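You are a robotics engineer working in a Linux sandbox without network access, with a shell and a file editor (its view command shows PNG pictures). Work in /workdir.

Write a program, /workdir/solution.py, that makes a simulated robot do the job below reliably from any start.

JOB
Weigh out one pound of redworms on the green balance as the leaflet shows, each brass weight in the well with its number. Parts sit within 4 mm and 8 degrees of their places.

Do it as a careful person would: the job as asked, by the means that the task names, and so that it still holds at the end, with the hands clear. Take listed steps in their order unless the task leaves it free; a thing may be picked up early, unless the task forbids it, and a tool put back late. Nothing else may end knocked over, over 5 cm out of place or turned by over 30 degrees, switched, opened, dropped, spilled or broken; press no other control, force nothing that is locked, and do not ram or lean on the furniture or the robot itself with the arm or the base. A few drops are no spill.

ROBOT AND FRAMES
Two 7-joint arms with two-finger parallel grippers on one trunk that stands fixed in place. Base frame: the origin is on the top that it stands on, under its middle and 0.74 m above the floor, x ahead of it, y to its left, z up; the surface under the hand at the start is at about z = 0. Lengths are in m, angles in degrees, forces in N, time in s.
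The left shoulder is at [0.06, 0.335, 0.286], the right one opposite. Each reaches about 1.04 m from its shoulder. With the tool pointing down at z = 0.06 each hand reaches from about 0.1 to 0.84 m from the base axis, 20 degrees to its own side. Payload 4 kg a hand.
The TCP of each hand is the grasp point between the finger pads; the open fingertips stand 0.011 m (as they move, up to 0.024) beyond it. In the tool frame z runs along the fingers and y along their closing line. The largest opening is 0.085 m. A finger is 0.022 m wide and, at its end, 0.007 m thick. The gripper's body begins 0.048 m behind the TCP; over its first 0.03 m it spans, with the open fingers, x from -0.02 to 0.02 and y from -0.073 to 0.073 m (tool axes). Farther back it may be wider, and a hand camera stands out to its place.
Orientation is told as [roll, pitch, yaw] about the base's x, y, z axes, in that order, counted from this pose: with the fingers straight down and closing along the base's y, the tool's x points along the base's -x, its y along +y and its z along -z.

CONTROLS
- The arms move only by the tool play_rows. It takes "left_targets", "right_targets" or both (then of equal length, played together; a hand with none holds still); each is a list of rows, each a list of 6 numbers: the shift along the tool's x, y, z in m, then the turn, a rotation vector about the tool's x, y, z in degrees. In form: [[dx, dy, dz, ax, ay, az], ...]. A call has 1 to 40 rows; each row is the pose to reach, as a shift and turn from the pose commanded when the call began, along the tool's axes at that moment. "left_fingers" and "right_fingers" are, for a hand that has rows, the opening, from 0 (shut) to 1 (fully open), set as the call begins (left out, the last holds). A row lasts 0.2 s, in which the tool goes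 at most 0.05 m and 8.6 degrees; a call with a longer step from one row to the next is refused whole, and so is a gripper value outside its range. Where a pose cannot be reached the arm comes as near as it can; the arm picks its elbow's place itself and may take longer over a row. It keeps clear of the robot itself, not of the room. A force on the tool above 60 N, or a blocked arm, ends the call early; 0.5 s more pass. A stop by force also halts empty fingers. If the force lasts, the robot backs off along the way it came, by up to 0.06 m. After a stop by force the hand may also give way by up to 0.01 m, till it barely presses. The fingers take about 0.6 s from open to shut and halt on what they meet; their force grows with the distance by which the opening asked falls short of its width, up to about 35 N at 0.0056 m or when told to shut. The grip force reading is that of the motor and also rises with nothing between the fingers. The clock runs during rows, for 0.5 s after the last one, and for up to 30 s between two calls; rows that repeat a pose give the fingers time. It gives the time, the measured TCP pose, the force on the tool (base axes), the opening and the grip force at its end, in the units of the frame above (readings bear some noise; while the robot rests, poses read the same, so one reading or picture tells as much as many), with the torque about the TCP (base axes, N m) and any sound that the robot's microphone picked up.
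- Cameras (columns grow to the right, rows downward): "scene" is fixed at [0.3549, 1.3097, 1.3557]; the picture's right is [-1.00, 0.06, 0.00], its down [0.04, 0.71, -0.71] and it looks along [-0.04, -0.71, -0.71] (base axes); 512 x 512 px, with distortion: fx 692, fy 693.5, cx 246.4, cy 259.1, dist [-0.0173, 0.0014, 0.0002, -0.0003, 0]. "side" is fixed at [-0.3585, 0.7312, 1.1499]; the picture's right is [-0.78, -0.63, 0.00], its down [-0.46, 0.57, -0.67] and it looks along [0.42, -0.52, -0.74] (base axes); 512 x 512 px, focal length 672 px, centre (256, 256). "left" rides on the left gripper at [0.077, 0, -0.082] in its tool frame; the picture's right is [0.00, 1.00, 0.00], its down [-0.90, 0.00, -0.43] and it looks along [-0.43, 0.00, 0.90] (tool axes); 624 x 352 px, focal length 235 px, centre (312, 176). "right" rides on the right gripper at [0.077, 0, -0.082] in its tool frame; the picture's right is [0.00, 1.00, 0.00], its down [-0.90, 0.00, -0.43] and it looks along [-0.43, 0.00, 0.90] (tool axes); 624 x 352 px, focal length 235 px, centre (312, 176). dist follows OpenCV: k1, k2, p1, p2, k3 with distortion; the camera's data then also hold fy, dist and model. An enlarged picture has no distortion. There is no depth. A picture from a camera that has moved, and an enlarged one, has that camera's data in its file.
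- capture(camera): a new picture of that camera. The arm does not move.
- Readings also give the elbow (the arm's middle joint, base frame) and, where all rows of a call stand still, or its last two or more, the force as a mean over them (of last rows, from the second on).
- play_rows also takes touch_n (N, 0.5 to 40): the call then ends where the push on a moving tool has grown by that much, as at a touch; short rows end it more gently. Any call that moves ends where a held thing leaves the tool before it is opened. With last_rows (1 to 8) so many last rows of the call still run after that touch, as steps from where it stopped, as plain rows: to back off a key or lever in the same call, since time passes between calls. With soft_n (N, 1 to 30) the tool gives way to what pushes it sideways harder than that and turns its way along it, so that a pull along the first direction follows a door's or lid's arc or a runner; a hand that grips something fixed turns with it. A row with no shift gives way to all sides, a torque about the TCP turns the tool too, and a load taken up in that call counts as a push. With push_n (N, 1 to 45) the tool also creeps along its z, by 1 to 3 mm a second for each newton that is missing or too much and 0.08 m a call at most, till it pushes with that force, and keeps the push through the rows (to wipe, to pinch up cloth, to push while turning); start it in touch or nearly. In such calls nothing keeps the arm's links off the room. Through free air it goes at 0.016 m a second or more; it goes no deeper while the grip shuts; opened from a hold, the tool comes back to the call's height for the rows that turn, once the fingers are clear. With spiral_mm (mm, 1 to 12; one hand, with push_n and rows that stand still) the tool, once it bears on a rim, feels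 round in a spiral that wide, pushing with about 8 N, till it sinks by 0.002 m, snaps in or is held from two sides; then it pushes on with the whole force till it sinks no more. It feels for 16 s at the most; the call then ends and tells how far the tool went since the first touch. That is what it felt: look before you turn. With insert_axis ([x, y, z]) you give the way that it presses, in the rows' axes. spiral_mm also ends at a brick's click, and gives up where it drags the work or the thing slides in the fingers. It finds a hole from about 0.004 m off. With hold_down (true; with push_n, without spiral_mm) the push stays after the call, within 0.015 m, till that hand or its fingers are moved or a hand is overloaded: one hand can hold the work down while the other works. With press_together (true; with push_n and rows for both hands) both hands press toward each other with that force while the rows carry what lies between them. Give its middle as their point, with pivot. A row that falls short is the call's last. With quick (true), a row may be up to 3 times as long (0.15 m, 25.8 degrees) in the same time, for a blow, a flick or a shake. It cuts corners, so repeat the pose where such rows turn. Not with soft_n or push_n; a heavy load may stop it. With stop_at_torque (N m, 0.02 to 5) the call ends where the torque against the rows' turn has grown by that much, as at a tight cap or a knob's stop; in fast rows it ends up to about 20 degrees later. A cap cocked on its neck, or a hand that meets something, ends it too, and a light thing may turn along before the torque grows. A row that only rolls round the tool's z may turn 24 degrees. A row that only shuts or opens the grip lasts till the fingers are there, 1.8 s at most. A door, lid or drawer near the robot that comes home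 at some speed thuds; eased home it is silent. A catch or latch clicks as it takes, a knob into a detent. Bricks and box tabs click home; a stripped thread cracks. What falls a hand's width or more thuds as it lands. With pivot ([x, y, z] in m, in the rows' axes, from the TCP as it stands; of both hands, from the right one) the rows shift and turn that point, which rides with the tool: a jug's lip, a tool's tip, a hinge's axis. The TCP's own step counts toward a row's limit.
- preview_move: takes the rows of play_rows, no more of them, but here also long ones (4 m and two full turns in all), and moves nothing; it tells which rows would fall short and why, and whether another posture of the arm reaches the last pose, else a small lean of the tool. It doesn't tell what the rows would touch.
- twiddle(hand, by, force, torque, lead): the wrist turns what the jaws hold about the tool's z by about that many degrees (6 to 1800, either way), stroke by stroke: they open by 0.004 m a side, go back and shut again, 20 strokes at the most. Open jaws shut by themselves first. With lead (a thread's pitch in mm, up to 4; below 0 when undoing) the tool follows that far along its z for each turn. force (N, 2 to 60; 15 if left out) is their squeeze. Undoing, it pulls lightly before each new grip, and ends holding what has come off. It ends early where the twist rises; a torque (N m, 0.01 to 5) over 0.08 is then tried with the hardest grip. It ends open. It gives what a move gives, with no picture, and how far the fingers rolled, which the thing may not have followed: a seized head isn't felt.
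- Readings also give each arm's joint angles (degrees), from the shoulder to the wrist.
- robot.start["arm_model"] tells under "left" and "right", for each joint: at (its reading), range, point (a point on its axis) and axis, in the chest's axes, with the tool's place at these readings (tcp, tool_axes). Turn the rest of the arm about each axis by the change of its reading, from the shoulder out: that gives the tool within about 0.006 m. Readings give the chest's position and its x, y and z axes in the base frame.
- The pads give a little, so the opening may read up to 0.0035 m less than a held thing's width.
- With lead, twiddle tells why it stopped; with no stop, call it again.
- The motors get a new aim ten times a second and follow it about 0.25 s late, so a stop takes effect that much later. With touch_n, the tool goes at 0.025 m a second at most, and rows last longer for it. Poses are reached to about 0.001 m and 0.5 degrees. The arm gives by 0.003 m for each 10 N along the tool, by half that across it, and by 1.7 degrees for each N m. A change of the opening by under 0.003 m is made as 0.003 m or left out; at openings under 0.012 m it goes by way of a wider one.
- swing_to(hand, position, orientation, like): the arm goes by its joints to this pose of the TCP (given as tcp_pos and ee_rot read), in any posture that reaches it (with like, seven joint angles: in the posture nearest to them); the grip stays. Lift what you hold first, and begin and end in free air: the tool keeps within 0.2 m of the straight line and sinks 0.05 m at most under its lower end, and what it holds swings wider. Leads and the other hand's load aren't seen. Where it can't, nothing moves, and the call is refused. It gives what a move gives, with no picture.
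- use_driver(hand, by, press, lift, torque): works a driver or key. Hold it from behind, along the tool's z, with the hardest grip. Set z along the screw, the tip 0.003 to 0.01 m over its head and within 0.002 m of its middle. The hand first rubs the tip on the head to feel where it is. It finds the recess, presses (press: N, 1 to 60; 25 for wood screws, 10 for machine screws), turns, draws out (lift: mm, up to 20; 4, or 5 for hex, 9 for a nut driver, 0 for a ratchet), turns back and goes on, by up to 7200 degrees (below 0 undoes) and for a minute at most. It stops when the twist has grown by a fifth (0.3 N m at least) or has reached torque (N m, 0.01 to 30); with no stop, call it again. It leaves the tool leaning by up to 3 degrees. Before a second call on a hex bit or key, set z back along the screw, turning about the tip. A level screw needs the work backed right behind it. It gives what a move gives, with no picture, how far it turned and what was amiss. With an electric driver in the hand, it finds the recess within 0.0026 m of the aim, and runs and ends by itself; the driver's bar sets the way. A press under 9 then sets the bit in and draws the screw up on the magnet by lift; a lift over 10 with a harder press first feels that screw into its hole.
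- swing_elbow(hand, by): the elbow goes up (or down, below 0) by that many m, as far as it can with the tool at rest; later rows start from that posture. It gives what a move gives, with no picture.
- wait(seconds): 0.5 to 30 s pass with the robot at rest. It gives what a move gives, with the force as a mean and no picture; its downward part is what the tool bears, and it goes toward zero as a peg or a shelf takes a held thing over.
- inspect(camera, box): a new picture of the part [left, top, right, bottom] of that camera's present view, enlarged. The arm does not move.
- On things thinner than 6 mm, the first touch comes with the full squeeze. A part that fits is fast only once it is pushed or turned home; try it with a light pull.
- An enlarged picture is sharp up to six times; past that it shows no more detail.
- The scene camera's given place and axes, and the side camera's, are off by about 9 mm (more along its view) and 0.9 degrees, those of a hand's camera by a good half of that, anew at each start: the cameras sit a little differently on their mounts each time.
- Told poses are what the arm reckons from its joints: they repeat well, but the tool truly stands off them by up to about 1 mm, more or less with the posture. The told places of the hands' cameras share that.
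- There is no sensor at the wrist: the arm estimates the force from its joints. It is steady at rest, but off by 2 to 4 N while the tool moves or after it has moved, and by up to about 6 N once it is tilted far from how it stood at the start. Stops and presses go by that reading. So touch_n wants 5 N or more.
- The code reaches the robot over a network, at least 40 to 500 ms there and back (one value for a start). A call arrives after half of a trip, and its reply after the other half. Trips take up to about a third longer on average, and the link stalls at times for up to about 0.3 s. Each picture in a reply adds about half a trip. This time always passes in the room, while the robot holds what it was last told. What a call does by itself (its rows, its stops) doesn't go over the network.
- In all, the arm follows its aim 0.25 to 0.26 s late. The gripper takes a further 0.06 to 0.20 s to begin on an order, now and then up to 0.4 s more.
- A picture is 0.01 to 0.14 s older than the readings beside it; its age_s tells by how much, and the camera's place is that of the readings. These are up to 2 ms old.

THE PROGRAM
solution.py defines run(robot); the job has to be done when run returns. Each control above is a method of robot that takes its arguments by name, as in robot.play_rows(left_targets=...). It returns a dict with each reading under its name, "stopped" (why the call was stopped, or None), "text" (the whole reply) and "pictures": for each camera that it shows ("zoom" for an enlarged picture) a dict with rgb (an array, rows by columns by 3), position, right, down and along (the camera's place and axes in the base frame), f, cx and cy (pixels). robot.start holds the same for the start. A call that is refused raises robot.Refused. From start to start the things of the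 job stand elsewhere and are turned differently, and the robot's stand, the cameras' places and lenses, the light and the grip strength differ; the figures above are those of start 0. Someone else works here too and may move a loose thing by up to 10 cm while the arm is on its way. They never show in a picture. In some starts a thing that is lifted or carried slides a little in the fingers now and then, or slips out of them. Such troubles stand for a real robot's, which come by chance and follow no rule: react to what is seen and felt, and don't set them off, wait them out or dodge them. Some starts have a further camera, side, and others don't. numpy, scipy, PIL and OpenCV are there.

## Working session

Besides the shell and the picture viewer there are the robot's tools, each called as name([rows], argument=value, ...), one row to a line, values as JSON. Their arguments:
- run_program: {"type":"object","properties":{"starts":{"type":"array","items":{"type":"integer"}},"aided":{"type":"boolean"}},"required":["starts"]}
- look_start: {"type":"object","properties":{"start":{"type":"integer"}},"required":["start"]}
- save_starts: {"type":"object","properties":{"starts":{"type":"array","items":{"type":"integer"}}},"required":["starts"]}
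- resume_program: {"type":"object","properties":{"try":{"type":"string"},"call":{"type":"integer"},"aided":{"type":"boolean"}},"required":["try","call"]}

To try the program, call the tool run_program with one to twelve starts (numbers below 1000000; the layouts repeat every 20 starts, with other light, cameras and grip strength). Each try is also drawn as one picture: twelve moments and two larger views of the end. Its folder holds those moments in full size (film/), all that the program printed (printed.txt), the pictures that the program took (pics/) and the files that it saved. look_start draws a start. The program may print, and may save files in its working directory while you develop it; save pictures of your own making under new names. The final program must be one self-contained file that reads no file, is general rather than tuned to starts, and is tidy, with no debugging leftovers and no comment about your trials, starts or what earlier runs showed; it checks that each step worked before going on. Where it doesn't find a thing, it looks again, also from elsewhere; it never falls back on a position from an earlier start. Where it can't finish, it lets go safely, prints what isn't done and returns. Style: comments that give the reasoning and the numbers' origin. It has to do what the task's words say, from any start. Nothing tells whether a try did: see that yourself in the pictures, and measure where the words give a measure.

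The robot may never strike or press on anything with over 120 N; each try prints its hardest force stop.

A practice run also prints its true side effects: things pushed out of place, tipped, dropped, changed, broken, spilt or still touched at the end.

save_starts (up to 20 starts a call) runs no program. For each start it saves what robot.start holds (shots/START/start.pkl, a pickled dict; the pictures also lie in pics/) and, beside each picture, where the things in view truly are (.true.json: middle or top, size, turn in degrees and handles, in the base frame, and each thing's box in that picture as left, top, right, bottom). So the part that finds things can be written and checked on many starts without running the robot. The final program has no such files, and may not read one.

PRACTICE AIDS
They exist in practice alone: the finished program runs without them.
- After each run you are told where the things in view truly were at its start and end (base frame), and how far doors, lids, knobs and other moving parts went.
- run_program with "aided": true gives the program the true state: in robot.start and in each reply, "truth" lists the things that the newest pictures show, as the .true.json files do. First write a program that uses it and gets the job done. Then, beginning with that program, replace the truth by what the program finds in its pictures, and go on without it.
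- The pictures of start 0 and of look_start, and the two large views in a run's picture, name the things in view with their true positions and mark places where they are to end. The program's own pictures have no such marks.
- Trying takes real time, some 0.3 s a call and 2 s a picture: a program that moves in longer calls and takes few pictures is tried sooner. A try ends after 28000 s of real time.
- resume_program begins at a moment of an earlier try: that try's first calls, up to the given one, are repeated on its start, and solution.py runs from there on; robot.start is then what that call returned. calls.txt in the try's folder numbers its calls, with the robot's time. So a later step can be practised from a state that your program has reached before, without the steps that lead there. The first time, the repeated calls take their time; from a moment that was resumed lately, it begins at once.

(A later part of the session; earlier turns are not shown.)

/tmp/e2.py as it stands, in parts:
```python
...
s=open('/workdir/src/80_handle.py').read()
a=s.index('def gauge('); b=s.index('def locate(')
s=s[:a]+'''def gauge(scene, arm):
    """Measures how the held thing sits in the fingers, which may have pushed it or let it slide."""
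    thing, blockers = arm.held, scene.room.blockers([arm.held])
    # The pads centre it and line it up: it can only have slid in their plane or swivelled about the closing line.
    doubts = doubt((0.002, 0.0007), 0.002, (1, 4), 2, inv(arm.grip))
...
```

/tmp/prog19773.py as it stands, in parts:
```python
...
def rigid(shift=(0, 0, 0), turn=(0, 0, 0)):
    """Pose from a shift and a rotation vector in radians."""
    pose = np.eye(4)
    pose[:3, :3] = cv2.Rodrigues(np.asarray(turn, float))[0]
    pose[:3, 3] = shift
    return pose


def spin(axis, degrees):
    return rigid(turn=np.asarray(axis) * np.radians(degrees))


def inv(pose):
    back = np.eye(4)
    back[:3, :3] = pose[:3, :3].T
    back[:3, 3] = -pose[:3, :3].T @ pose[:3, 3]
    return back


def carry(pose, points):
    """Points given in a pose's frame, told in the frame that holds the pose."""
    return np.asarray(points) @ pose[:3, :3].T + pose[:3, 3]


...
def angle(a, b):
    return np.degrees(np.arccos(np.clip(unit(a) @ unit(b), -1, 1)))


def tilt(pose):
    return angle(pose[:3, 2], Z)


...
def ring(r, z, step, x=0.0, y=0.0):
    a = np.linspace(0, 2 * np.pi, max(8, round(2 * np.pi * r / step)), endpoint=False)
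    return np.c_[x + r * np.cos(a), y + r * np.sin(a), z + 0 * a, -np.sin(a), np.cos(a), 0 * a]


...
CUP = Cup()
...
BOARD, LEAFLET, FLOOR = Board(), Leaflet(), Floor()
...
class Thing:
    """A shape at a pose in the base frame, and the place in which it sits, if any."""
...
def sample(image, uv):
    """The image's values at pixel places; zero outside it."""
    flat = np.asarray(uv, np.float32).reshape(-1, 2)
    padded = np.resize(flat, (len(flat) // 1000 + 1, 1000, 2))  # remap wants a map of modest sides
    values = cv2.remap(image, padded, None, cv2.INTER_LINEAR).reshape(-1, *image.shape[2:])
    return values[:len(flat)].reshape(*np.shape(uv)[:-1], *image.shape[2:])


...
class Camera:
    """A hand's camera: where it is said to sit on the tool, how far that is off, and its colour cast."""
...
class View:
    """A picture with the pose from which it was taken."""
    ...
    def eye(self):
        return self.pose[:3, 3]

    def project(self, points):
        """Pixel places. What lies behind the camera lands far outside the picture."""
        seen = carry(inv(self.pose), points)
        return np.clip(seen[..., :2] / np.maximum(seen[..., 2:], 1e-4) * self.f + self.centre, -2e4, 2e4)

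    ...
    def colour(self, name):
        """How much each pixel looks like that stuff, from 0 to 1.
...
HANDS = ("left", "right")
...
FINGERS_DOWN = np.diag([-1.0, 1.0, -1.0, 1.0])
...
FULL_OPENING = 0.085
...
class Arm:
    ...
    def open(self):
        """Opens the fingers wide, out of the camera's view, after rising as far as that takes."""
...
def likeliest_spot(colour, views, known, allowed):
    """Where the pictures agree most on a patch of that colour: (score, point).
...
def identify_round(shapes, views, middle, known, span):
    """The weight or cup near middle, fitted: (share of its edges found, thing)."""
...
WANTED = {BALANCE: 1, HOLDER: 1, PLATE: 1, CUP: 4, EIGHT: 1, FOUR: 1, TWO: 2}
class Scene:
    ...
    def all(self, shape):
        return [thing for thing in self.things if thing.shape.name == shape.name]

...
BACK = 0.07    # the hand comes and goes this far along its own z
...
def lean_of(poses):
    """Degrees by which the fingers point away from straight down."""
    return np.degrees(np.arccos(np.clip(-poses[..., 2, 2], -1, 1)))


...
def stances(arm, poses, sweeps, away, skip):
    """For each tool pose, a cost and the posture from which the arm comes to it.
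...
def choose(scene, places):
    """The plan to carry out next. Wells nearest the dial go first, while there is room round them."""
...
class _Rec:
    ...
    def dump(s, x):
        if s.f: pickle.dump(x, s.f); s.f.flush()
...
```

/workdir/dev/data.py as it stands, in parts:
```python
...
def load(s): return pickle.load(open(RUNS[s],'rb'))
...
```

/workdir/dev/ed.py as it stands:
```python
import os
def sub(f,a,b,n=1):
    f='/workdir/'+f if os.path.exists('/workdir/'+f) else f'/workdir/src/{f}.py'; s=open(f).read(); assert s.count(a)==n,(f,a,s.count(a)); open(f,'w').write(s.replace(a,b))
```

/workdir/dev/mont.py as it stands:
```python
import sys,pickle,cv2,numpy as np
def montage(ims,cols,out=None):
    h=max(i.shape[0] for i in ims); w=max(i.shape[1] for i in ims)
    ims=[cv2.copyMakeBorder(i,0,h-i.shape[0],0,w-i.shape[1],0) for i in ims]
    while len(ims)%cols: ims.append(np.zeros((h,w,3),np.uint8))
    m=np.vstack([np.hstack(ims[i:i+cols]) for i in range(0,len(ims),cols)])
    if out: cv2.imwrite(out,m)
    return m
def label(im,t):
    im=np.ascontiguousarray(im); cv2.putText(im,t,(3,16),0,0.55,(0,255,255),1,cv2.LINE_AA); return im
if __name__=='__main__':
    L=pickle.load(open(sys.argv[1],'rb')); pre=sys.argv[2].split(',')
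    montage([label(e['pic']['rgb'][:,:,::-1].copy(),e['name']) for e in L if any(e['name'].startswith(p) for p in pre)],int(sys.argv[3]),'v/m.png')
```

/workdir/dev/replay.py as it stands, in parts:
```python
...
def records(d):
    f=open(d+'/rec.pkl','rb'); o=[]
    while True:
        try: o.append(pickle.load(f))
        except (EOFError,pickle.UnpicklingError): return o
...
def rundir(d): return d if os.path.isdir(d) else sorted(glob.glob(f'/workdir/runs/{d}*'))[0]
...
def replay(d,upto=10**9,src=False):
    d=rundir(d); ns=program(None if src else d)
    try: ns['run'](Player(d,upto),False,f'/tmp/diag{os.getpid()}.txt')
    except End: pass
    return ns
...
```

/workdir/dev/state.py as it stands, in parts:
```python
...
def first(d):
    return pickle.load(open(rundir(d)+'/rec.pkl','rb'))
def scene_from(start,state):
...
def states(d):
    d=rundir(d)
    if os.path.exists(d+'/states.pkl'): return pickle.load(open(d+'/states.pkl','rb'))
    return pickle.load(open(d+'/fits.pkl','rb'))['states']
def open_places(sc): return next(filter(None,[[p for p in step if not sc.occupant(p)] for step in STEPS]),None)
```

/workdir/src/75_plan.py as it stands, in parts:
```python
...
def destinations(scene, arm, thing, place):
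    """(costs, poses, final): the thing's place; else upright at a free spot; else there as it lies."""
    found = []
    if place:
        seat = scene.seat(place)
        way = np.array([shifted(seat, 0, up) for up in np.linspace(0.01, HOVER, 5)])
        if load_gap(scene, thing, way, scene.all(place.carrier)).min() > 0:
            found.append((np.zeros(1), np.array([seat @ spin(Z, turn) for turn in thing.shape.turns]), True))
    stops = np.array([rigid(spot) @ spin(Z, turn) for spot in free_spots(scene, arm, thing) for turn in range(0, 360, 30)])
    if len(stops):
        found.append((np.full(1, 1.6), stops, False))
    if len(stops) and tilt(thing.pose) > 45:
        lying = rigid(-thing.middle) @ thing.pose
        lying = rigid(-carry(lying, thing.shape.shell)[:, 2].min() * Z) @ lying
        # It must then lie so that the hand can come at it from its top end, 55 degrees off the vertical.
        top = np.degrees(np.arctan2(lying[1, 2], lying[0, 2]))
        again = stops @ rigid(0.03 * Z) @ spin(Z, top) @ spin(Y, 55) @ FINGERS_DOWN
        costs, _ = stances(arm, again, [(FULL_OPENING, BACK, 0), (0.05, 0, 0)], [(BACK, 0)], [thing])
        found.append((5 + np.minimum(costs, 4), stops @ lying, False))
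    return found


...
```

View /workdir/v/m.png

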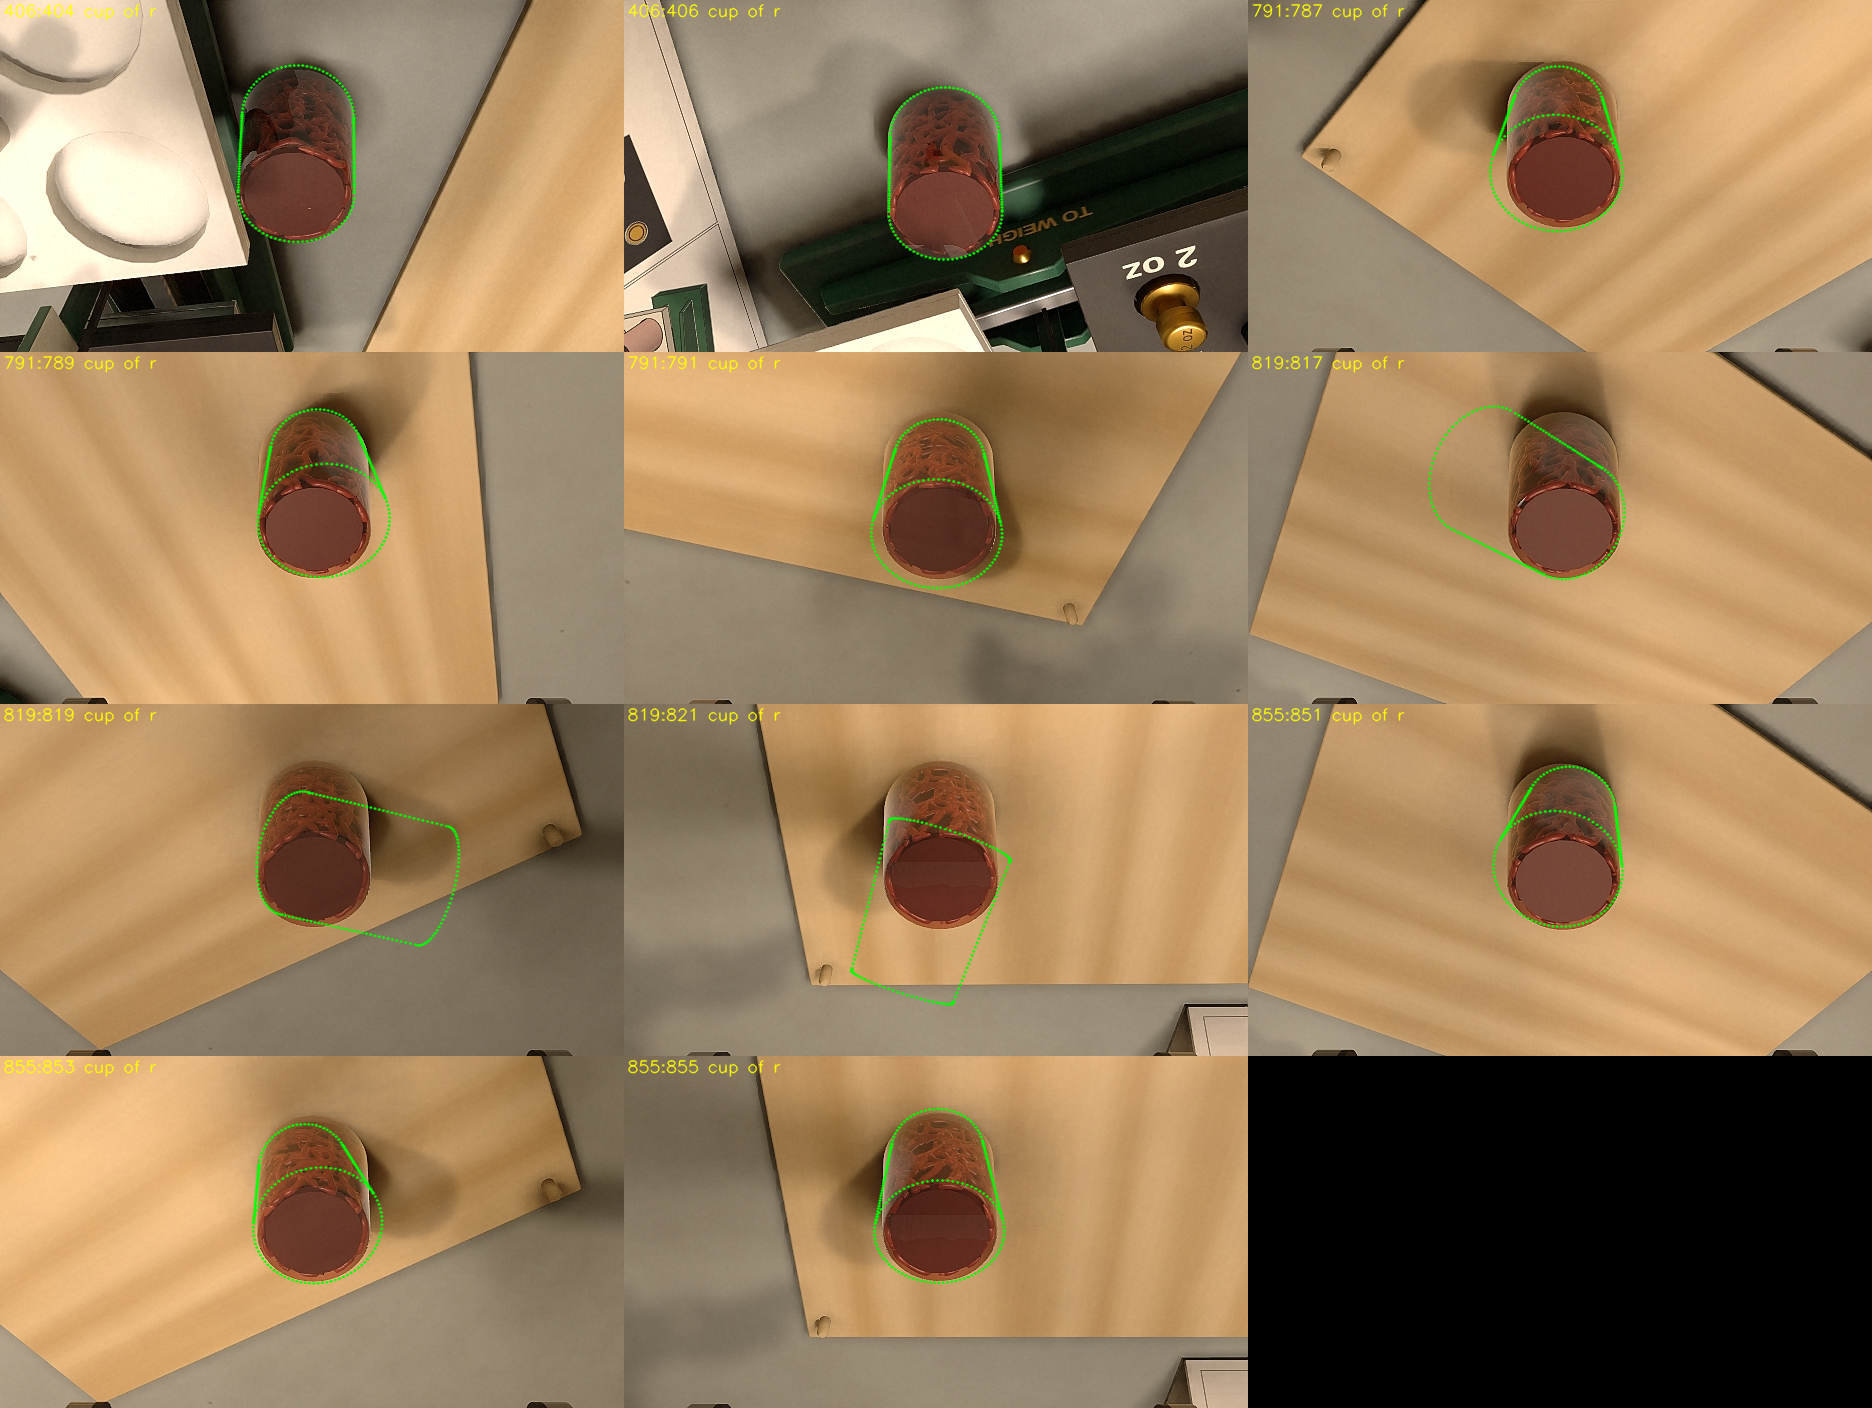

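```bash
cd /workdir && cat > dev/cupset.py <<'EOF'
# cupset.py: collects identify cases (views, true-ish pose) for lying / inverted cups and weights
import sys; sys.path.insert(0,'/workdir/dev')
from state import *
import re
out=[]
for d in sorted(glob.glob('/workdir/runs/009_*')+glob.glob('/workdir/runs/010_*')+glob.glob('/workdir/runs/012_*')):
    if not os.path.exists(d+'/fits.pkl'): continue
    F=pickle.load(open(d+'/fits.pkl','rb')); want={}
    for l in open(d+'/diag.txt'):
        m=re.match(r'\[ *(\d+).*identify ([\d.]+) (cup).*tilt ([\d.]+).*err\((.*)\) true tilt (\d+)',l)
        if m: want[int(m[1])]=(float(m[2]),np.array(m[5].split(','),float)/1e3,int(m[6]))
    L=None
    for n,views,name,pose,pre in F['fits']:
        if pre is None and n in want and name.startswith('cup'):
            L=L or records(d); share,err,tt=want[n]
            S=[s for s in F['states'] or [] if s['n']>=n] or F['states']
            if not S: continue
            start={k:v for k,v in L[0].items() if k!='truth'}; start['pictures']={h:start['pictures'][h] for h in HANDS}
            out.append(dict(run=d[-12:],n=n,share=share,true_tilt=tt,middle=carry(pose,CUP.middle)-err,pose=pose,start=start,cams=F['cams'],things=S[0]['things'],
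                views=[dict(v,picture=list(L[v['n']][2]['pictures'].values())[0]) for v in views]))
    del L
pickle.dump(out,open('/tmp/cupset.pkl','wb')); print(len(out),[c['true_tilt'] for c in out])
EOF
OMP_NUM_THREADS=1 python3 dev/cupset.py; cat > /tmp/cs.py <<'EOF'
import sys; sys.path.insert(0,'/workdir/dev')
from state import *
C=pickle.load(open('/tmp/cupset.pkl','rb'))
def views_of(c):
    cams={h:Camera(c['start'],h) for h in HANDS}
    for h,(e,k) in c['cams'].items(): cams[h].error,cams[h].cast=e,k
    return [View(cams[v['hand']],v['picture'],v['width']) for v in c['views']]
def known_of(c):
    shapes={s.name:s for s in (*WANTED,BOARD,LEAFLET)}
    K=[Thing(shapes[n],p) for n,l,p in c['things']]
    return [t for t in K if t.shape is not CUP or np.linalg.norm(t.middle-c['middle'])>.045]
if __name__=='__main__':
    rows=[]
    for c in C:
        if c['share']<.7 or c['true_tilt']<45: continue
        for v in views_of(c):
            p=c['pose']; s=angle(v.eye-carry(p,CUP.middle),p[:3,2])
            pts=carry(p,np.concatenate([ring(r,0,.003)[:,:3] for r in (.005,.01,.015,.02)]))
            if s>100: rows.append((round(s),round(float(sample(v.colour('red'),v.project(pts)).mean()),2),c['run'],c['n']))
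    for r in sorted(rows): print(r)
EOF
OMP_NUM_THREADS=1 python3 /tmp/cs.py
```

```text
129 [0, 0, 14, 0, 0, 0, 0, 13, 87, 0, 0, 18, 87, 0, 0, 0, 16, 16, 14, 0, 0, 0, 0, 87, 87, 0, 15, 0, 0, 0, 87, 0, 13, 0, 0, 0, 14, 0, 0, 87, 0, 0, 87, 0, 0, 0, 0, 0, 14, 0, 0, 0, 0, 0, 0, 0, 0, 0, 16, 0, 0, 87, 0, 0, 0, 0, 0, 16, 0, 0, 0, 0, 0, 0, 0, 13, 0, 87, 0, 87, 0, 0, 87, 0, 87, 0, 0, 0, 0, 16, 14, 0, 0, 0, 0, 0, 0, 0, 87, 0, 0, 87, 0, 0, 12, 0, 14, 0, 0, 87, 87, 180, 180, 180, 180, 180, 180, 180, 180, 180, 180, 180, 180, 180, 180, 87, 0, 18, 0]
(101, 0.0, '/010_start23', 384)
(103, 0.0, '/010_start36', 69)
(103, 0.0, '/012_start30', 72)
(104, 0.0, '/010_start26', 390)
(105, 0.0, '/010_start26', 390)
(105, 0.0, '/010_start36', 69)
(109, 0.0, '/010_start23', 471)
(112, 0.01, '/010_start26', 71)
(112, 0.03, 's/010_start4', 62)
(113, 0.0, '/009_start10', 69)
(113, 0.0, 's/009_start6', 73)
(115, 0.0, '/009_start12', 450)
(115, 0.0, '/012_start25', 380)
(117, 0.0, 's/009_start5', 346)
(147, 0.96, '/012_start25', 885)
(149, 0.96, '/012_start25', 885)
(149, 0.98, '/012_start25', 406)
(149, 1.0, '/012_start25', 406)
(150, 0.94, '/012_start25', 1204)
(152, 1.0, '/012_start25', 1204)
(152, 1.0, '/012_start25', 1204)
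```

```bash
cd /workdir && cat > /tmp/cs2.py <<'EOF'
import sys; sys.path.insert(0,'/tmp')
from cs import *
def one(a):
    i,seed=a; c=C[i]; V=views_of(c)[:2]; rng=np.random.default_rng(seed+i*7)
    mid=c['middle']+rng.normal(0,.006,3)+[0,0,.008*(c['true_tilt']>170)]
    t0=time.process_time(); share,t=identify_round([CUP],V,mid,known_of(c),0.01+0.45*CUP.radius)
    ok=np.linalg.norm(t.middle-c['middle'])<.006 and abs(tilt(t.pose)-c['true_tilt'])<5
    return c['true_tilt'],ok,share,c['run'],c['n'],tilt(t.pose),time.process_time()-t0
import time
from multiprocessing import Pool
idx=[i for i,c in enumerate(C) if c['true_tilt']>45]+[i for i,c in enumerate(C) if c['true_tilt']<45][::3]
with Pool(2) as p: R=p.map(one,[(i,0) for i in idx])
for lo,hi in ((0,45),(45,135),(135,181)):
    r=[x for x in R if lo<=x[0]<hi]; print(lo,hi,len(r),'ok',sum(x[1] for x in r),'mean share',np.mean([x[2] for x in r]).round(3),'cpu',np.mean([x[-1] for x in r]).round(1),[(x[3],x[4],round(x[2],2),round(x[5])) for x in r if not x[1]])
EOF
export OMP_NUM_THREADS=1; python3 /tmp/cs2.py; cat > /tmp/e.py <<'EOF'
import sys; sys.path.insert(0,'/workdir/dev')
from ed import sub
sub('65_search', "# A cup's wall mirrors the bench when seen aslant; its top is all red, its foot grey.", "# A cup's wall and foot mirror the grey bench when seen aslant. Its top is all red, and so\n                # is its foot when seen squarely.")
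sub('65_search', "top, foot = top * (slant < 75), foot * (slant > 105)", "top, foot = top * (slant < 75) + foot * (slant > 135), foot * (105 < slant < 125)")
EOF
python3 /tmp/e.py; python3 /tmp/cs2.py
```

```text
multiprocessing.pool.RemoteTraceback: 
"""
Traceback (most recent call last):
  File "/tmp/cs2.py", line 6, in one
    t0=time.process_time(); share,t=identify_round([CUP],V,mid,known_of(c),0.01+0.45*CUP.radius)
                                    ~~~~~~~~~~~~~~^^^^^^^^^^^^^^^^^^^^^^^^^^^^^^^^^^^^^^^^^^^^^^
  File "/tmp/prog19818.py", line 2214, in w
    if after: after(r, pre, *a, **k)
              ~~~~~^^^^^^^^^^^^^^^^^
  File "/tmp/prog19818.py", line 2230, in _a
    _say(f"identify {r[0]:.2f} {_desc(r[1])} views {[v.n for v in views]}" + _true(r[1])); _S['views'].append((_S['n'], views, Thing(r[1].shape, r[1].pose), None))
                                                     ^^^
AttributeError: 'View' object has no attribute 'n'
"""

The above exception was the direct cause of the following exception:

Traceback (most recent call last):
  File "/tmp/cs2.py", line 12, in <module>
    with Pool(2) as p: R=p.map(one,[(i,0) for i in idx])
                         ~~~~~^^^^^^^^^^^^^^^^^^^^^^^^^^
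AttributeError: 'View' object has no attribute 'n'
multiprocessing.pool.RemoteTraceback: 
"""
Traceback (most recent call last):
  File "/tmp/cs2.py", line 6, in one
    t0=time.process_time(); share,t=identify_round([CUP],V,mid,known_of(c),0.01+0.45*CUP.radius)
                                    ~~~~~~~~~~~~~~^^^^^^^^^^^^^^^^^^^^^^^^^^^^^^^^^^^^^^^^^^^^^^
  File "/tmp/prog19826.py", line 2215, in w
    if after: after(r, pre, *a, **k)
              ~~~~~^^^^^^^^^^^^^^^^^
  File "/tmp/prog19826.py", line 2231, in _a
    _say(f"identify {r[0]:.2f} {_desc(r[1])} views {[v.n for v in views]}" + _true(r[1])); _S['views'].append((_S['n'], views, Thing(r[1].shape, r[1].pose), None))
                                                     ^^^
AttributeError: 'View' object has no attribute 'n'
"""

The above exception was the direct cause of the following exception:

Traceback (most recent call last):
  File "/tmp/cs2.py", line 12, in <module>
    with Pool(2) as p: R=p.map(one,[(i,0) for i in idx])
                         ~~~~~^^^^^^^^^^^^^^^^^^^^^^^^^^
AttributeError: 'View' object has no attribute 'n'
```

```bash
cd /workdir && cat > /tmp/e.py <<'EOF'
import sys; sys.path.insert(0,'/workdir/dev')
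from ed import sub
sub('75_plan', '''        lying = rigid(-thing.middle) @ thing.pose
        lying = rigid(-carry(lying, thing.shape.shell)[:, 2].min() * Z) @ lying
        # It must then lie so that the hand can come at it from its top end, 55 degrees off the vertical.
        top = np.degrees(np.arctan2(lying[1, 2], lying[0, 2]))
        again = stops @ rigid(0.03 * Z) @ spin(Z, top) @ spin(Y, 55) @ FINGERS_DOWN
        costs, _ = stances(arm, again, [(FULL_OPENING, BACK, 0), (0.05, 0, 0)], [(BACK, 0)], [thing])
        found.append((5 + np.minimum(costs, 4), stops @ lying, False))
''', '''        # One that stands on its head is first laid on its side, rolled whichever way suits the hand.
        poses = [thing.pose] if tilt(thing.pose) < 125 else [spin(Y, 90) @ spin(Z, roll) for roll in range(0, 360, 15)]
        # It must then lie so that the hand can come at it from its top end, 55 degrees off the vertical.
        top = np.degrees(np.arctan2(poses[0][1, 2], poses[0][0, 2]))
        again = stops @ rigid(0.03 * Z) @ spin(Z, top) @ spin(Y, 55) @ FINGERS_DOWN
        costs, _ = stances(arm, again, [(FULL_OPENING, BACK, 0), (0.05, 0, 0)], [(BACK, 0)], [thing])
        for pose in poses:
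            below = [*carry(pose, thing.shape.middle)[:2], carry(pose, thing.shape.shell)[:, 2].min()]
            found.append((5 + np.minimum(costs, 4), stops @ inv(rigid(below)) @ pose, False))
''')
sub('75_plan', "else upright at a free spot; else there as it lies.", "else upright at a free spot; else lying there.")
EOF
python3 /tmp/e.py; grep -B7 "stopped short" runs/012_start25/diag.txt | cut -c1-250; grep PLAN runs/012_start25/diag.txt | awk '/\[ ?40[6-9]|\[4[1-9]/{f=1} f' | head -12 | cut -c1-200; cat > /tmp/u.py <<'EOF'
import sys; sys.path.insert(0,'/workdir/dev')
from state import *
import time
S=states('012_start25'); st=first('012_start25')
ids=[i for i,s in enumerate(S) if s['n']>480][:30:6]
for i in ids:
    sc=scene_from(st,S[i])
    for k in range(4):
        t0=time.process_time(); p=choose(sc,open_places(sc)); print(i,k,p and (p.arm.name,round(p.cost,1),'tilt',round(tilt(p.thing.pose)),'hand',round(float(lean_of(p.thing.pose@p.hold.pose))),'->',round(tilt(p.stow.goal)),'hand',round(float(lean_of(p.stow.goal@p.hold.pose))),p.stow.final,p.stow.goal[:3,3].round(3)),round(time.process_time()-t0),'s',flush=True)
        if not p or p.stow.final: break
        p.thing.pose=p.stow.goal
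EOF
OMP_NUM_THREADS=1 python3 /tmp/u.py
```

```text
[767 2650.2s]    rows right 9 {} tcp (424.1,-107.5,109.8) F [-1.1, 0.5, -1.5] w 0.0587 g 0.1
[768 2652.3s]    rows right 5 {'right_fingers': 1.0} tcp (424.1,-107.7,109.6) F [-1.1, 0.5, -1.5] w 0.0851 g 0.1
[769 2652.3s] refit ok  0.75 cup of re at(440.6,-150.0,51.3) tilt 175.7 yaw 95.1 moved(0.6,1.2,8.3) 8.1deg views [769] | err(-2.4,6.0,10.3) true tilt 180 yaw -174.0
[771 2671.3s] PLAN (17s) right cup of re at(440.8,-150.6,51.4) tilt 175.7 yaw -51.5 cost 9.81 hold lean 135 z 16 w 51 open 65 final False goal(441.6,-152.3,77.7)
[774 2685.8s] refit ok  0.52 cup of re at(441.5,-152.7,51.0) tilt 174.9 yaw -50.9 moved(0.8,-2.1,-0.4) 1.1deg views [774] | err(-1.5,3.3,10.0) true tilt 180 yaw -174.0
[775 2689.3s]    rows right 5 {'right_fingers': 0.765} tcp (474.0,-175.6,120.8) F [-0.5, 1.1, -2.5] w 0.0652 g 0.0
[776 2692.5s]    rows right 6 {'touch_n': 7} tcp (452.1,-155.8,71.2) F [0.0, 2.1, -1.0] w 0.0652 g 0.1
[776 2692.5s] SETBACK the hand was stopped short of the cup of redworms ['cup of redworms'] @ ['carry_out', 'take', 'approach']
--
[1178 4011.4s]    rows right 9 {} tcp (433.5,-149.3,106.9) F [-2.1, 1.6, -1.2] w 0.0587 g 0.0
[1179 4013.6s]    rows right 5 {'right_fingers': 1.0} tcp (433.7,-149.5,106.6) F [-0.6, 1.5, -1.2] w 0.0847 g 0.0
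[1180 4013.6s] refit ok  0.91 cup of re at(478.5,-168.9,40.2) tilt 177.6 yaw 18.7 moved(-2.6,0.8,-0.0) 2.4deg views [1180] | err(-2.5,3.1,-0.8) true tilt 180 yaw 97.0
[1183 4029.5s] PLAN (20s) right cup of re at(478.4,-169.3,43.5) tilt 177.6 yaw -61.3 cost 9.89 hold lean 138 z 17 w 51 open 65 final False goal(378.6,-49.0,77.5)
[1186 4047.7s] refit ok  0.85 cup of re at(479.9,-170.0,43.4) tilt 177.4 yaw -61.3 moved(1.5,-0.7,-0.0) 0.3deg views [1186] | err(-1.1,2.0,2.4) true tilt 180 yaw 97.0
[1187 4050.5s]    rows right 5 {'right_fingers': 0.765} tcp (434.3,-143.9,112.7) F [-1.6, 0.2, 1.1] w 0.0648 g 0.1
[1188 4054.9s]    rows right 7 {'touch_n': 7} tcp (480.2,-162.3,40.5) F [-1.2, 0.4, -0.3] w 0.0652 g 0.5
[1188 4054.9s] SETBACK the hand was stopped short of the cup of redworms ['cup of redworms'] @ ['carry_out', 'take', 'approach']
[409 1435.5s] PLAN (24s) right cup of re at(121.2,-63.0,33.6) tilt 0.0 yaw 0.0 cost 1.10 hold lean 15 z 59 w 55 open 69 final True goal(451.3,244.9,96.1)
[434 1490.3s] PLAN (21s) right cup of re at(269.8,-203.9,42.6) tilt 0.0 yaw -0.0 cost 0.98 hold lean 15 z 59 w 55 open 69 final True goal(475.6,185.5,96.1)
[459 1576.6s] PLAN (19s) left cup of re at(405.6,367.6,26.2) tilt 86.9 yaw 112.1 cost 6.87 hold lean 75 z 32 w 51 open 65 final True goal(510.3,269.7,96.1)
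[486 1670.8s] PLAN (21s) left cup of re at(465.8,128.5,34.0) tilt 179.1 yaw 102.6 cost 10.17 hold lean 135 z 16 w 51 open 65 final False goal(420.6,549.4,76.6)
[516 1753.5s] PLAN (18s) right cup of re at(277.8,-50.4,43.4) tilt 178.3 yaw 6.8 cost 9.98 hold lean 135 z 16 w 51 open 65 final False goal(278.8,-49.5,77.0)
[536 1825.9s] PLAN (14s) right cup of re at(460.2,-150.5,43.2) tilt 178.7 yaw 160.6 cost 9.99 hold lean 135 z 16 w 51 open 65 final False goal(459.3,-69.2,76.8)
[559 1914.3s] PLAN (16s) right cup of re at(438.9,-151.5,43.8) tilt 177.4 yaw -62.4 cost 9.98 hold lean 135 z 16 w 51 open 65 final False goal(440.9,-151.6,77.4)
[578 1977.8s] PLAN (18s) right cup of re at(440.4,-149.1,43.6) tilt 177.9 yaw 144.7 cost 10.18 hold lean 135 z 16 w 51 open 65 final False goal(440.6,-151.4,77.2)
[597 2045.2s] PLAN (15s) right cup of re at(440.1,-152.1,39.2) tilt 177.9 yaw 79.4 cost 9.75 hold lean 135 z 16 w 51 open 65 final False goal(440.5,-151.5,77.2)
[616 2114.4s] PLAN (15s) right cup of re at(440.9,-151.8,42.7) tilt 179.8 yaw 107.8 cost 9.85 hold lean 135 z 16 w 51 open 65 final False goal(440.1,-150.4,76.3)
[635 2179.4s] PLAN (16s) right cup of re at(441.2,-153.3,39.2) tilt 178.4 yaw 125.2 cost 9.56 hold lean 135 z 16 w 51 open 65 final False goal(440.7,-151.0,76.9)
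[654 2247.3s] PLAN (17s) right cup of re at(440.8,-152.3,39.1) tilt 178.1 yaw 108.0 cost 9.69 hold lean 135 z 16 w 51 open 65 final False goal(440.4,-151.4,77.1)
16 0 ('left', np.float64(10.2), 'tilt', 179, 'hand', 46, '->', 90, 'hand', 45, False, array([0.437, 0.521, 0.037])) 25 s
16 1 ('left', np.float64(3.5), 'tilt', 90, 'hand', 45, '->', 0, 'hand', 45, False, array([0.46 , 0.47 , 0.009])) 7 s
16 2 ('left', np.float64(0.6), 'tilt', 0, 'hand', 0, '->', 0, 'hand', 0, True, array([0.537, 0.21 , 0.095])) 0 s
22 0 ('right', np.float64(9.8), 'tilt', 180, 'hand', 60, '->', 90, 'hand', 30, False, array([ 0.457, -0.179,  0.037])) 24 s
22 1 ('right', np.float64(3.6), 'tilt', 90, 'hand', 45, '->', 0, 'hand', 45, False, array([ 0.46 , -0.07 ,  0.009])) 8 s
22 2 ('right', np.float64(2.1), 'tilt', 0, 'hand', 15, '->', 0, 'hand', 15, True, array([0.537, 0.21 , 0.095])) 4 s
28 0 ('right', np.float64(9.8), 'tilt', 179, 'hand', 59, '->', 90, 'hand', 30, False, array([ 0.457, -0.179,  0.037])) 24 s
28 1 ('right', np.float64(3.6), 'tilt', 90, 'hand', 45, '->', 0, 'hand', 45, False, array([ 0.46 , -0.07 ,  0.009])) 8 s
28 2 ('right', np.float64(2.1), 'tilt', 0, 'hand', 15, '->', 0, 'hand', 15, True, array([0.537, 0.21 , 0.095])) 4 s
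34 0 ('right', np.float64(9.9), 'tilt', 179, 'hand', 59, '->', 90, 'hand', 30, False, array([ 0.457, -0.179,  0.036])) 24 s
34 1 ('right', np.float64(3.6), 'tilt', 90, 'hand', 45, '->', 0, 'hand', 45, False, array([ 0.46 , -0.07 ,  0.009])) 8 s
34 2 ('right', np.float64(2.1), 'tilt', 0, 'hand', 15, '->', 0, 'hand', 15, True, array([0.537, 0.21 , 0.095])) 4 s
40 0 ('right', np.float64(10.0), 'tilt', 179, 'hand', 59, '->', 90, 'hand', 30, False, array([ 0.351, -0.033,  0.036])) 28 s
40 1 ('right', np.float64(3.6), 'tilt', 90, 'hand', 45, '->', 0, 'hand', 45, False, array([ 0.46 , -0.07 ,  0.009])) 9 s
40 2 ('right', np.float64(2.1), 'tilt', 0, 'hand', 15, '->', 0, 'hand', 15, True, array([0.537, 0.21 , 0.095])) 5 s
```

```bash
cd /workdir && cat > /tmp/t2.py <<'EOF'
import sys; sys.path.insert(0,'/workdir/dev')
from replay import *
f=open(rundir(sys.argv[1])+'/rec.pkl','rb'); want=set(map(int,sys.argv[2:])); n=0
while n<=max(want):
    x=pickle.load(f)
    if n in want: print(n,x[0],{k:np.round(v,4) if not isinstance(v,str) else v for k,v in x[1].items()}); print(x[2]['text'] if isinstance(x[2],dict) else x[2])
    n+=1
EOF
python3 /tmp/t2.py 012_start25 775 776 1187 1188 | grep -v "^left\|chest"
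```

```text
775 play_rows {'right_targets': array([[0, 0, 0, 0, 0, 0],
       [0, 0, 0, 0, 0, 0],
       [0, 0, 0, 0, 0, 0],
       [0, 0, 0, 0, 0, 0],
       [0, 0, 0, 0, 0, 0]]), 'right_fingers': np.float64(0.7647)}
time: 2689.3
right_tcp_pos: [0.474, -0.1756, 0.1208]
right_ee_rot: [1.5, -40.9, 142.9]
right_contact_force: [-0.5, 1.1, -2.5]
right_mean force: [-0.49, 1.15, -2.49]
right_moment: [0.25, 0.36, 0.3]
right_width: 0.0652
right_grasp_force: 0.0
right_joint angles: [4.3, 52.0, 1.1, 75.3, -24.7, 87.4, -30.9]
right_elbow: [0.3912, -0.311, 0.5448]
right joints allow a turn about the tool's z of: [170.0, -270.0]
776 play_rows {'right_targets': array([[ 0.002,  0.001,  0.009, -0.564,  0.903, -0.44 ],
       [ 0.003,  0.001,  0.019, -0.564,  0.903, -0.44 ],
       [ 0.005, -0.   ,  0.028, -0.564,  0.903, -0.44 ],
       [ 0.007, -0.001,  0.037, -0.564,  0.903, -0.44 ],
       [ 0.009, -0.003,  0.047, -0.564,  0.903, -0.44 ],
       [ 0.01 , -0.004,  0.056, -0.564,  0.903, -0.44 ]]), 'touch_n': np.int64(7)}
time: 2692.5
right_tcp_pos: [0.4521, -0.1558, 0.0712]
right_ee_rot: [1.9, -40.2, 143.2]
right_contact_force: [0.0, 2.1, -1.0]
right_moment: [-0.04, 0.26, 0.34]
right_width: 0.0652
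right_grasp_force: 0.1
right_joint angles: [6.5, 54.2, 0.5, 81.3, -25.5, 78.7, -29.4]
right_elbow: [0.4, -0.2961, 0.532]
right joints allow a turn about the tool's z of: [170.0, -270.0]
1187 play_rows {'right_targets': array([[0, 0, 0, 0, 0, 0],
       [0, 0, 0, 0, 0, 0],
       [0, 0, 0, 0, 0, 0],
       [0, 0, 0, 0, 0, 0],
       [0, 0, 0, 0, 0, 0]]), 'right_fingers': np.float64(0.7647)}
time: 4050.5
right_tcp_pos: [0.4343, -0.1439, 0.1127]
right_ee_rot: [-0.3, -46.8, -30.8]
right_contact_force: [-1.6, 0.2, 1.1]
right_mean force: [-1.54, 0.16, 1.11]
right_moment: [0.16, -0.21, 0.22]
right_width: 0.0648
right_grasp_force: 0.1
right_joint angles: [55.9, 37.1, -4.1, 124.2, 74.1, 52.0, 24.4]
right_elbow: [0.206, -0.1232, 0.6222]
right joints allow a turn about the tool's z of: [310.0, -150.0]
1188 play_rows {'right_targets': array([[-0.001,  0.001,  0.011,  0.106, -0.026, -0.208],
       [ 0.001,  0.002,  0.023,  0.106, -0.026, -0.208],
       [ 0.004,  0.003,  0.035,  0.106, -0.026, -0.208],
       [ 0.008,  0.004,  0.048,  0.106, -0.026, -0.208],
       [ 0.012,  0.006,  0.06 ,  0.106, -0.026, -0.208],
       [ 0.015,  0.007,  0.072,  0.106, -0.026, -0.208],
       [ 0.019,  0.009,  0.085,  0.106, -0.026, -0.208]]), 'touch_n': np.int64(7)}
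time: 4054.9
right_tcp_pos: [0.4802, -0.1623, 0.0405]
right_ee_rot: [-0.6, -46.8, -30.7]
right_contact_force: [-1.2, 0.4, -0.3]
right_moment: [0.09, -0.24, 0.12]
right_width: 0.0652
right_grasp_force: 0.5
right_joint angles: [51.5, 48.8, 0.3, 122.2, 88.7, 46.2, 12.9]
right_elbow: [0.2619, -0.086, 0.5629]
right joints allow a turn about the tool's z of: [190.0, -160.0]
```

```bash
cd /workdir && cat > /tmp/e.py <<'EOF'
import sys; sys.path.insert(0,'/workdir/dev')
from ed import sub
sub('10_geometry', '''def inv(pose):
    back = np.eye(4)
    back[:3, :3] = pose[:3, :3].T
    back[:3, 3] = -pose[:3, :3].T @ pose[:3, 3]
    return back


''', '')
sub('00_head', "import numpy as np\n", "import numpy as np\nfrom numpy.linalg import inv\n")
sub('60_fit', "np.linalg.inv(", "inv(")
sub('75_plan', "np.linalg.inv(", "inv(")
EOF
python3 /tmp/e.py; cat > dev/upto.py <<'EOF'
# upto.py RUN n out: replays a try's own program to call n and saves the scene's state
import sys; sys.path.insert(0,'/workdir/dev')
from replay import *
ns=replay(sys.argv[1],int(sys.argv[2]))
pickle.dump(ns['_S']['states']+[ns['_state'](ns['_S']['scene'])],open(rundir(sys.argv[1])+'/states.pkl','wb'))
EOF
OMP_NUM_THREADS=1 python3 dev/upto.py 012_start24 226; cat > /tmp/l.py <<'EOF'
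import sys; sys.path.insert(0,'/workdir/dev')
from state import *
L=records(rundir('012_start24')); sc=scene_from(L[0],states('012_start24')[-1]); A={a.name:a for a in sc.arms}
def view(n): return View(A[L[n][1]['camera']].camera,list(L[n][2]['pictures'].values())[0],.085)
true=np.array([.313,.222,.069]); b=sc.all(BALANCE)[0]; print('local',carry(inv(b.pose),true))
sets={'local':[225,228,230],'s0':[232,235,237,239,241,245,248,250,252],'s1':[255,257,259,261,263,266,268,270,272]}
if __name__=='__main__':
  for mask in (1,0):
    if not mask:
        for s in (BALANCE,*TIPPED): s.gaudy=s.gaudy[1:]
    for k,ns in sets.items():
        V=[view(n) for n in ns]; print(mask,k,likeliest_spot('brass',V,sc.things+sc.floor,lambda p:np.ones(len(p),bool)), likeliest_spot('brass',V,sc.things+sc.floor,lambda p:np.linalg.norm(p-true,axis=1)<.025))
EOF
OMP_NUM_THREADS=1 python3 /tmp/l.py
```

```text
Setback: the 4 oz weight slipped out of the fingers.
Setback: the 4 oz weight slipped out of the fingers.
local [ 0.023 -0.013  0.069]
1 local (0.029676221311092377, array([0.328, 0.468, 0.019])) (0.025171419605612755, array([0.3  , 0.204, 0.069]))
1 s0 (0.035555802285671234, array([0.236, 0.648, 0.019])) (0.0, None)
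1 s1 (0.0225785244256258, array([0.444, 0.22 , 0.109])) (0.0, None)
0 local (0.24094650149345398, array([0.296, 0.172, 0.019])) (0.17725709080696106, array([0.316, 0.232, 0.069]))
0 s0 (0.3451072573661804, array([0.32 , 0.224, 0.069])) (0.3451072573661804, array([0.32 , 0.224, 0.069]))
0 s1 (0.41613030433654785, array([0.32 , 0.224, 0.069])) (0.41613030433654785, array([0.32 , 0.224, 0.069]))
```

```bash
cd /workdir && cat > /tmp/l2.py <<'EOF'
import sys; sys.path.insert(0,'/workdir/dev')
from state import *
for s in (BALANCE,*TIPPED): s.gaudy=s.gaudy[1:]
def one(d):
    S=states(d)
    if not S: return d,None
    f=open(d+'/rec.pkl','rb'); L=[pickle.load(f) for _ in range(45)]
    sc=scene_from(L[0],S[0]); A={a.name:a for a in sc.arms}; b=sc.all(BALANCE)[0]
    V=[View(A[x[1]['camera']].camera,list(x[2]['pictures'].values())[0],.085) for x in L[1:] if x[0]=='capture'][:10]
    out=[]
    for W in (V,V[:3],V[3:6],V[6:9]):
        s,p=likeliest_spot('brass',W,sc.things+sc.floor,lambda p:np.linalg.norm((p-b.middle)[:,:2],axis=1)<.15)
        out.append((round(s,2),p is not None and (carry(inv(b.pose),p)*1e3).round().tolist()))
    return d[-12:],out
from multiprocessing import Pool
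with Pool(2) as p:
    for r in p.imap(one,[d for d in sorted(glob.glob('/workdir/runs/009_*')+glob.glob('/workdir/runs/010_*')) if os.path.exists(d+'/fits.pkl')]): print(r,flush=True)
EOF
OMP_NUM_THREADS=1 python3 /tmp/l2.py
```

```text
('s/009_start0', [(0.04, [5.0, -30.0, 39.0]), (0.03, [10.0, -36.0, 19.0]), (0.05, [-12.0, 15.0, 19.0]), (0.11, [19.0, -16.0, 19.0])])
('s/009_start1', [(0.06, [0.0, 29.0, 39.0]), (0.07, [-6.0, -11.0, 19.0]), (0.09, [-3.0, 13.0, 19.0]), (0.09, [0.0, 29.0, 39.0])])
('/009_start10', [(0.08, [4.0, -22.0, 19.0]), (0.04, [4.0, -28.0, 19.0]), (0.06, [20.0, -16.0, 19.0]), (0.12, [4.0, -22.0, 19.0])])
('/009_start11', [(0.07, [-2.0, 25.0, 39.0]), (0.09, [-6.0, -22.0, 19.0]), (0.1, [-4.0, -51.0, 69.0]), (0.08, [-2.0, 25.0, 39.0])])
('/009_start12', [(0.05, [-1.0, 30.0, 39.0]), (0.05, [9.0, -14.0, 19.0]), (0.04, [23.0, 47.0, 69.0]), (0.06, [-4.0, 27.0, 39.0])])
('/workdir/runs/009_start18', None)
('s/009_start2', [(0.06, [-2.0, -30.0, 39.0]), (0.03, [-4.0, -27.0, 19.0]), (0.08, [-10.0, -11.0, 19.0]), (0.06, [-16.0, -16.0, 19.0])])
('s/009_start3', [(0.06, [6.0, -22.0, 19.0]), (0.04, [-18.0, 6.0, 19.0]), (0.07, [9.0, -24.0, 19.0]), (0.1, [3.0, -20.0, 19.0])])
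('s/009_start5', [(0.12, [1.0, -28.0, 39.0]), (0.08, [1.0, -28.0, 39.0]), (0.16, [-18.0, -42.0, 39.0]), (0.07, [3.0, -34.0, 39.0])])
('s/009_start6', [(0.06, [-9.0, -9.0, 19.0]), (0.0, False), (0.11, [6.0, -55.0, 69.0]), (0.08, [-13.0, -11.0, 19.0])])
('s/009_start8', [(0.11, [-2.0, -21.0, 19.0]), (0.06, [2.0, -26.0, 19.0]), (0.1, [-14.0, -64.0, 69.0]), (0.14, [-2.0, -21.0, 19.0])])
('s/009_start9', [(0.04, [-1.0, 27.0, 39.0]), (0.04, [20.0, -15.0, 19.0]), (0.03, [-15.0, 18.0, 19.0]), (0.06, [-1.0, 27.0, 39.0])])
('/010_start11', [(0.08, [-2.0, 26.0, 39.0]), (0.08, [-2.0, -23.0, 19.0]), (0.1, [-4.0, -51.0, 69.0]), (0.09, [-2.0, 26.0, 39.0])])
('/010_start18', [(0.05, [0.0, 29.0, 39.0]), (0.06, [0.0, 29.0, 39.0]), (0.08, [14.0, -42.0, 69.0]), (0.03, [-25.0, -23.0, 19.0])])
('/010_start19', [(0.07, [2.0, 27.0, 39.0]), (0.06, [-4.0, -15.0, 19.0]), (0.08, [3.0, -10.0, 19.0]), (0.09, [2.0, 27.0, 39.0])])
('/010_start23', [(0.04, [-21.0, 10.0, 19.0]), (0.04, [-18.0, 7.0, 19.0]), (0.07, [-24.0, 12.0, 19.0]), (0.04, [8.0, -12.0, 19.0])])
('/010_start26', [(0.06, [-0.0, -27.0, 39.0]), (0.04, [-2.0, -24.0, 19.0]), (0.07, [3.0, -56.0, 69.0]), (0.07, [-3.0, -33.0, 39.0])])
('/010_start27', [(0.05, [-3.0, -30.0, 39.0]), (0.06, [-1.0, -26.0, 19.0]), (0.05, [23.0, 21.0, 19.0]), (0.05, [0.0, -32.0, 39.0])])
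('/010_start32', [(0.05, [-3.0, 28.0, 39.0]), (0.04, [-1.0, 31.0, 39.0]), (0.07, [15.0, -19.0, 19.0]), (0.08, [-3.0, 28.0, 39.0])])
('/010_start34', [(0.07, [-2.0, 28.0, 39.0]), (0.06, [0.0, -14.0, 19.0]), (0.08, [-11.0, 9.0, 19.0]), (0.09, [-2.0, 28.0, 39.0])])
('/010_start36', [(0.11, [-0.0, -30.0, 39.0]), (0.12, [-0.0, -30.0, 39.0]), (0.08, [-18.0, 15.0, 19.0]), (0.14, [-4.0, -19.0, 19.0])])
('s/010_start4', [(0.07, [-1.0, -33.0, 39.0]), (0.05, [41.0, 6.0, 19.0]), (0.09, [-1.0, -33.0, 39.0]), (0.04, [-5.0, 21.0, 19.0])])
```

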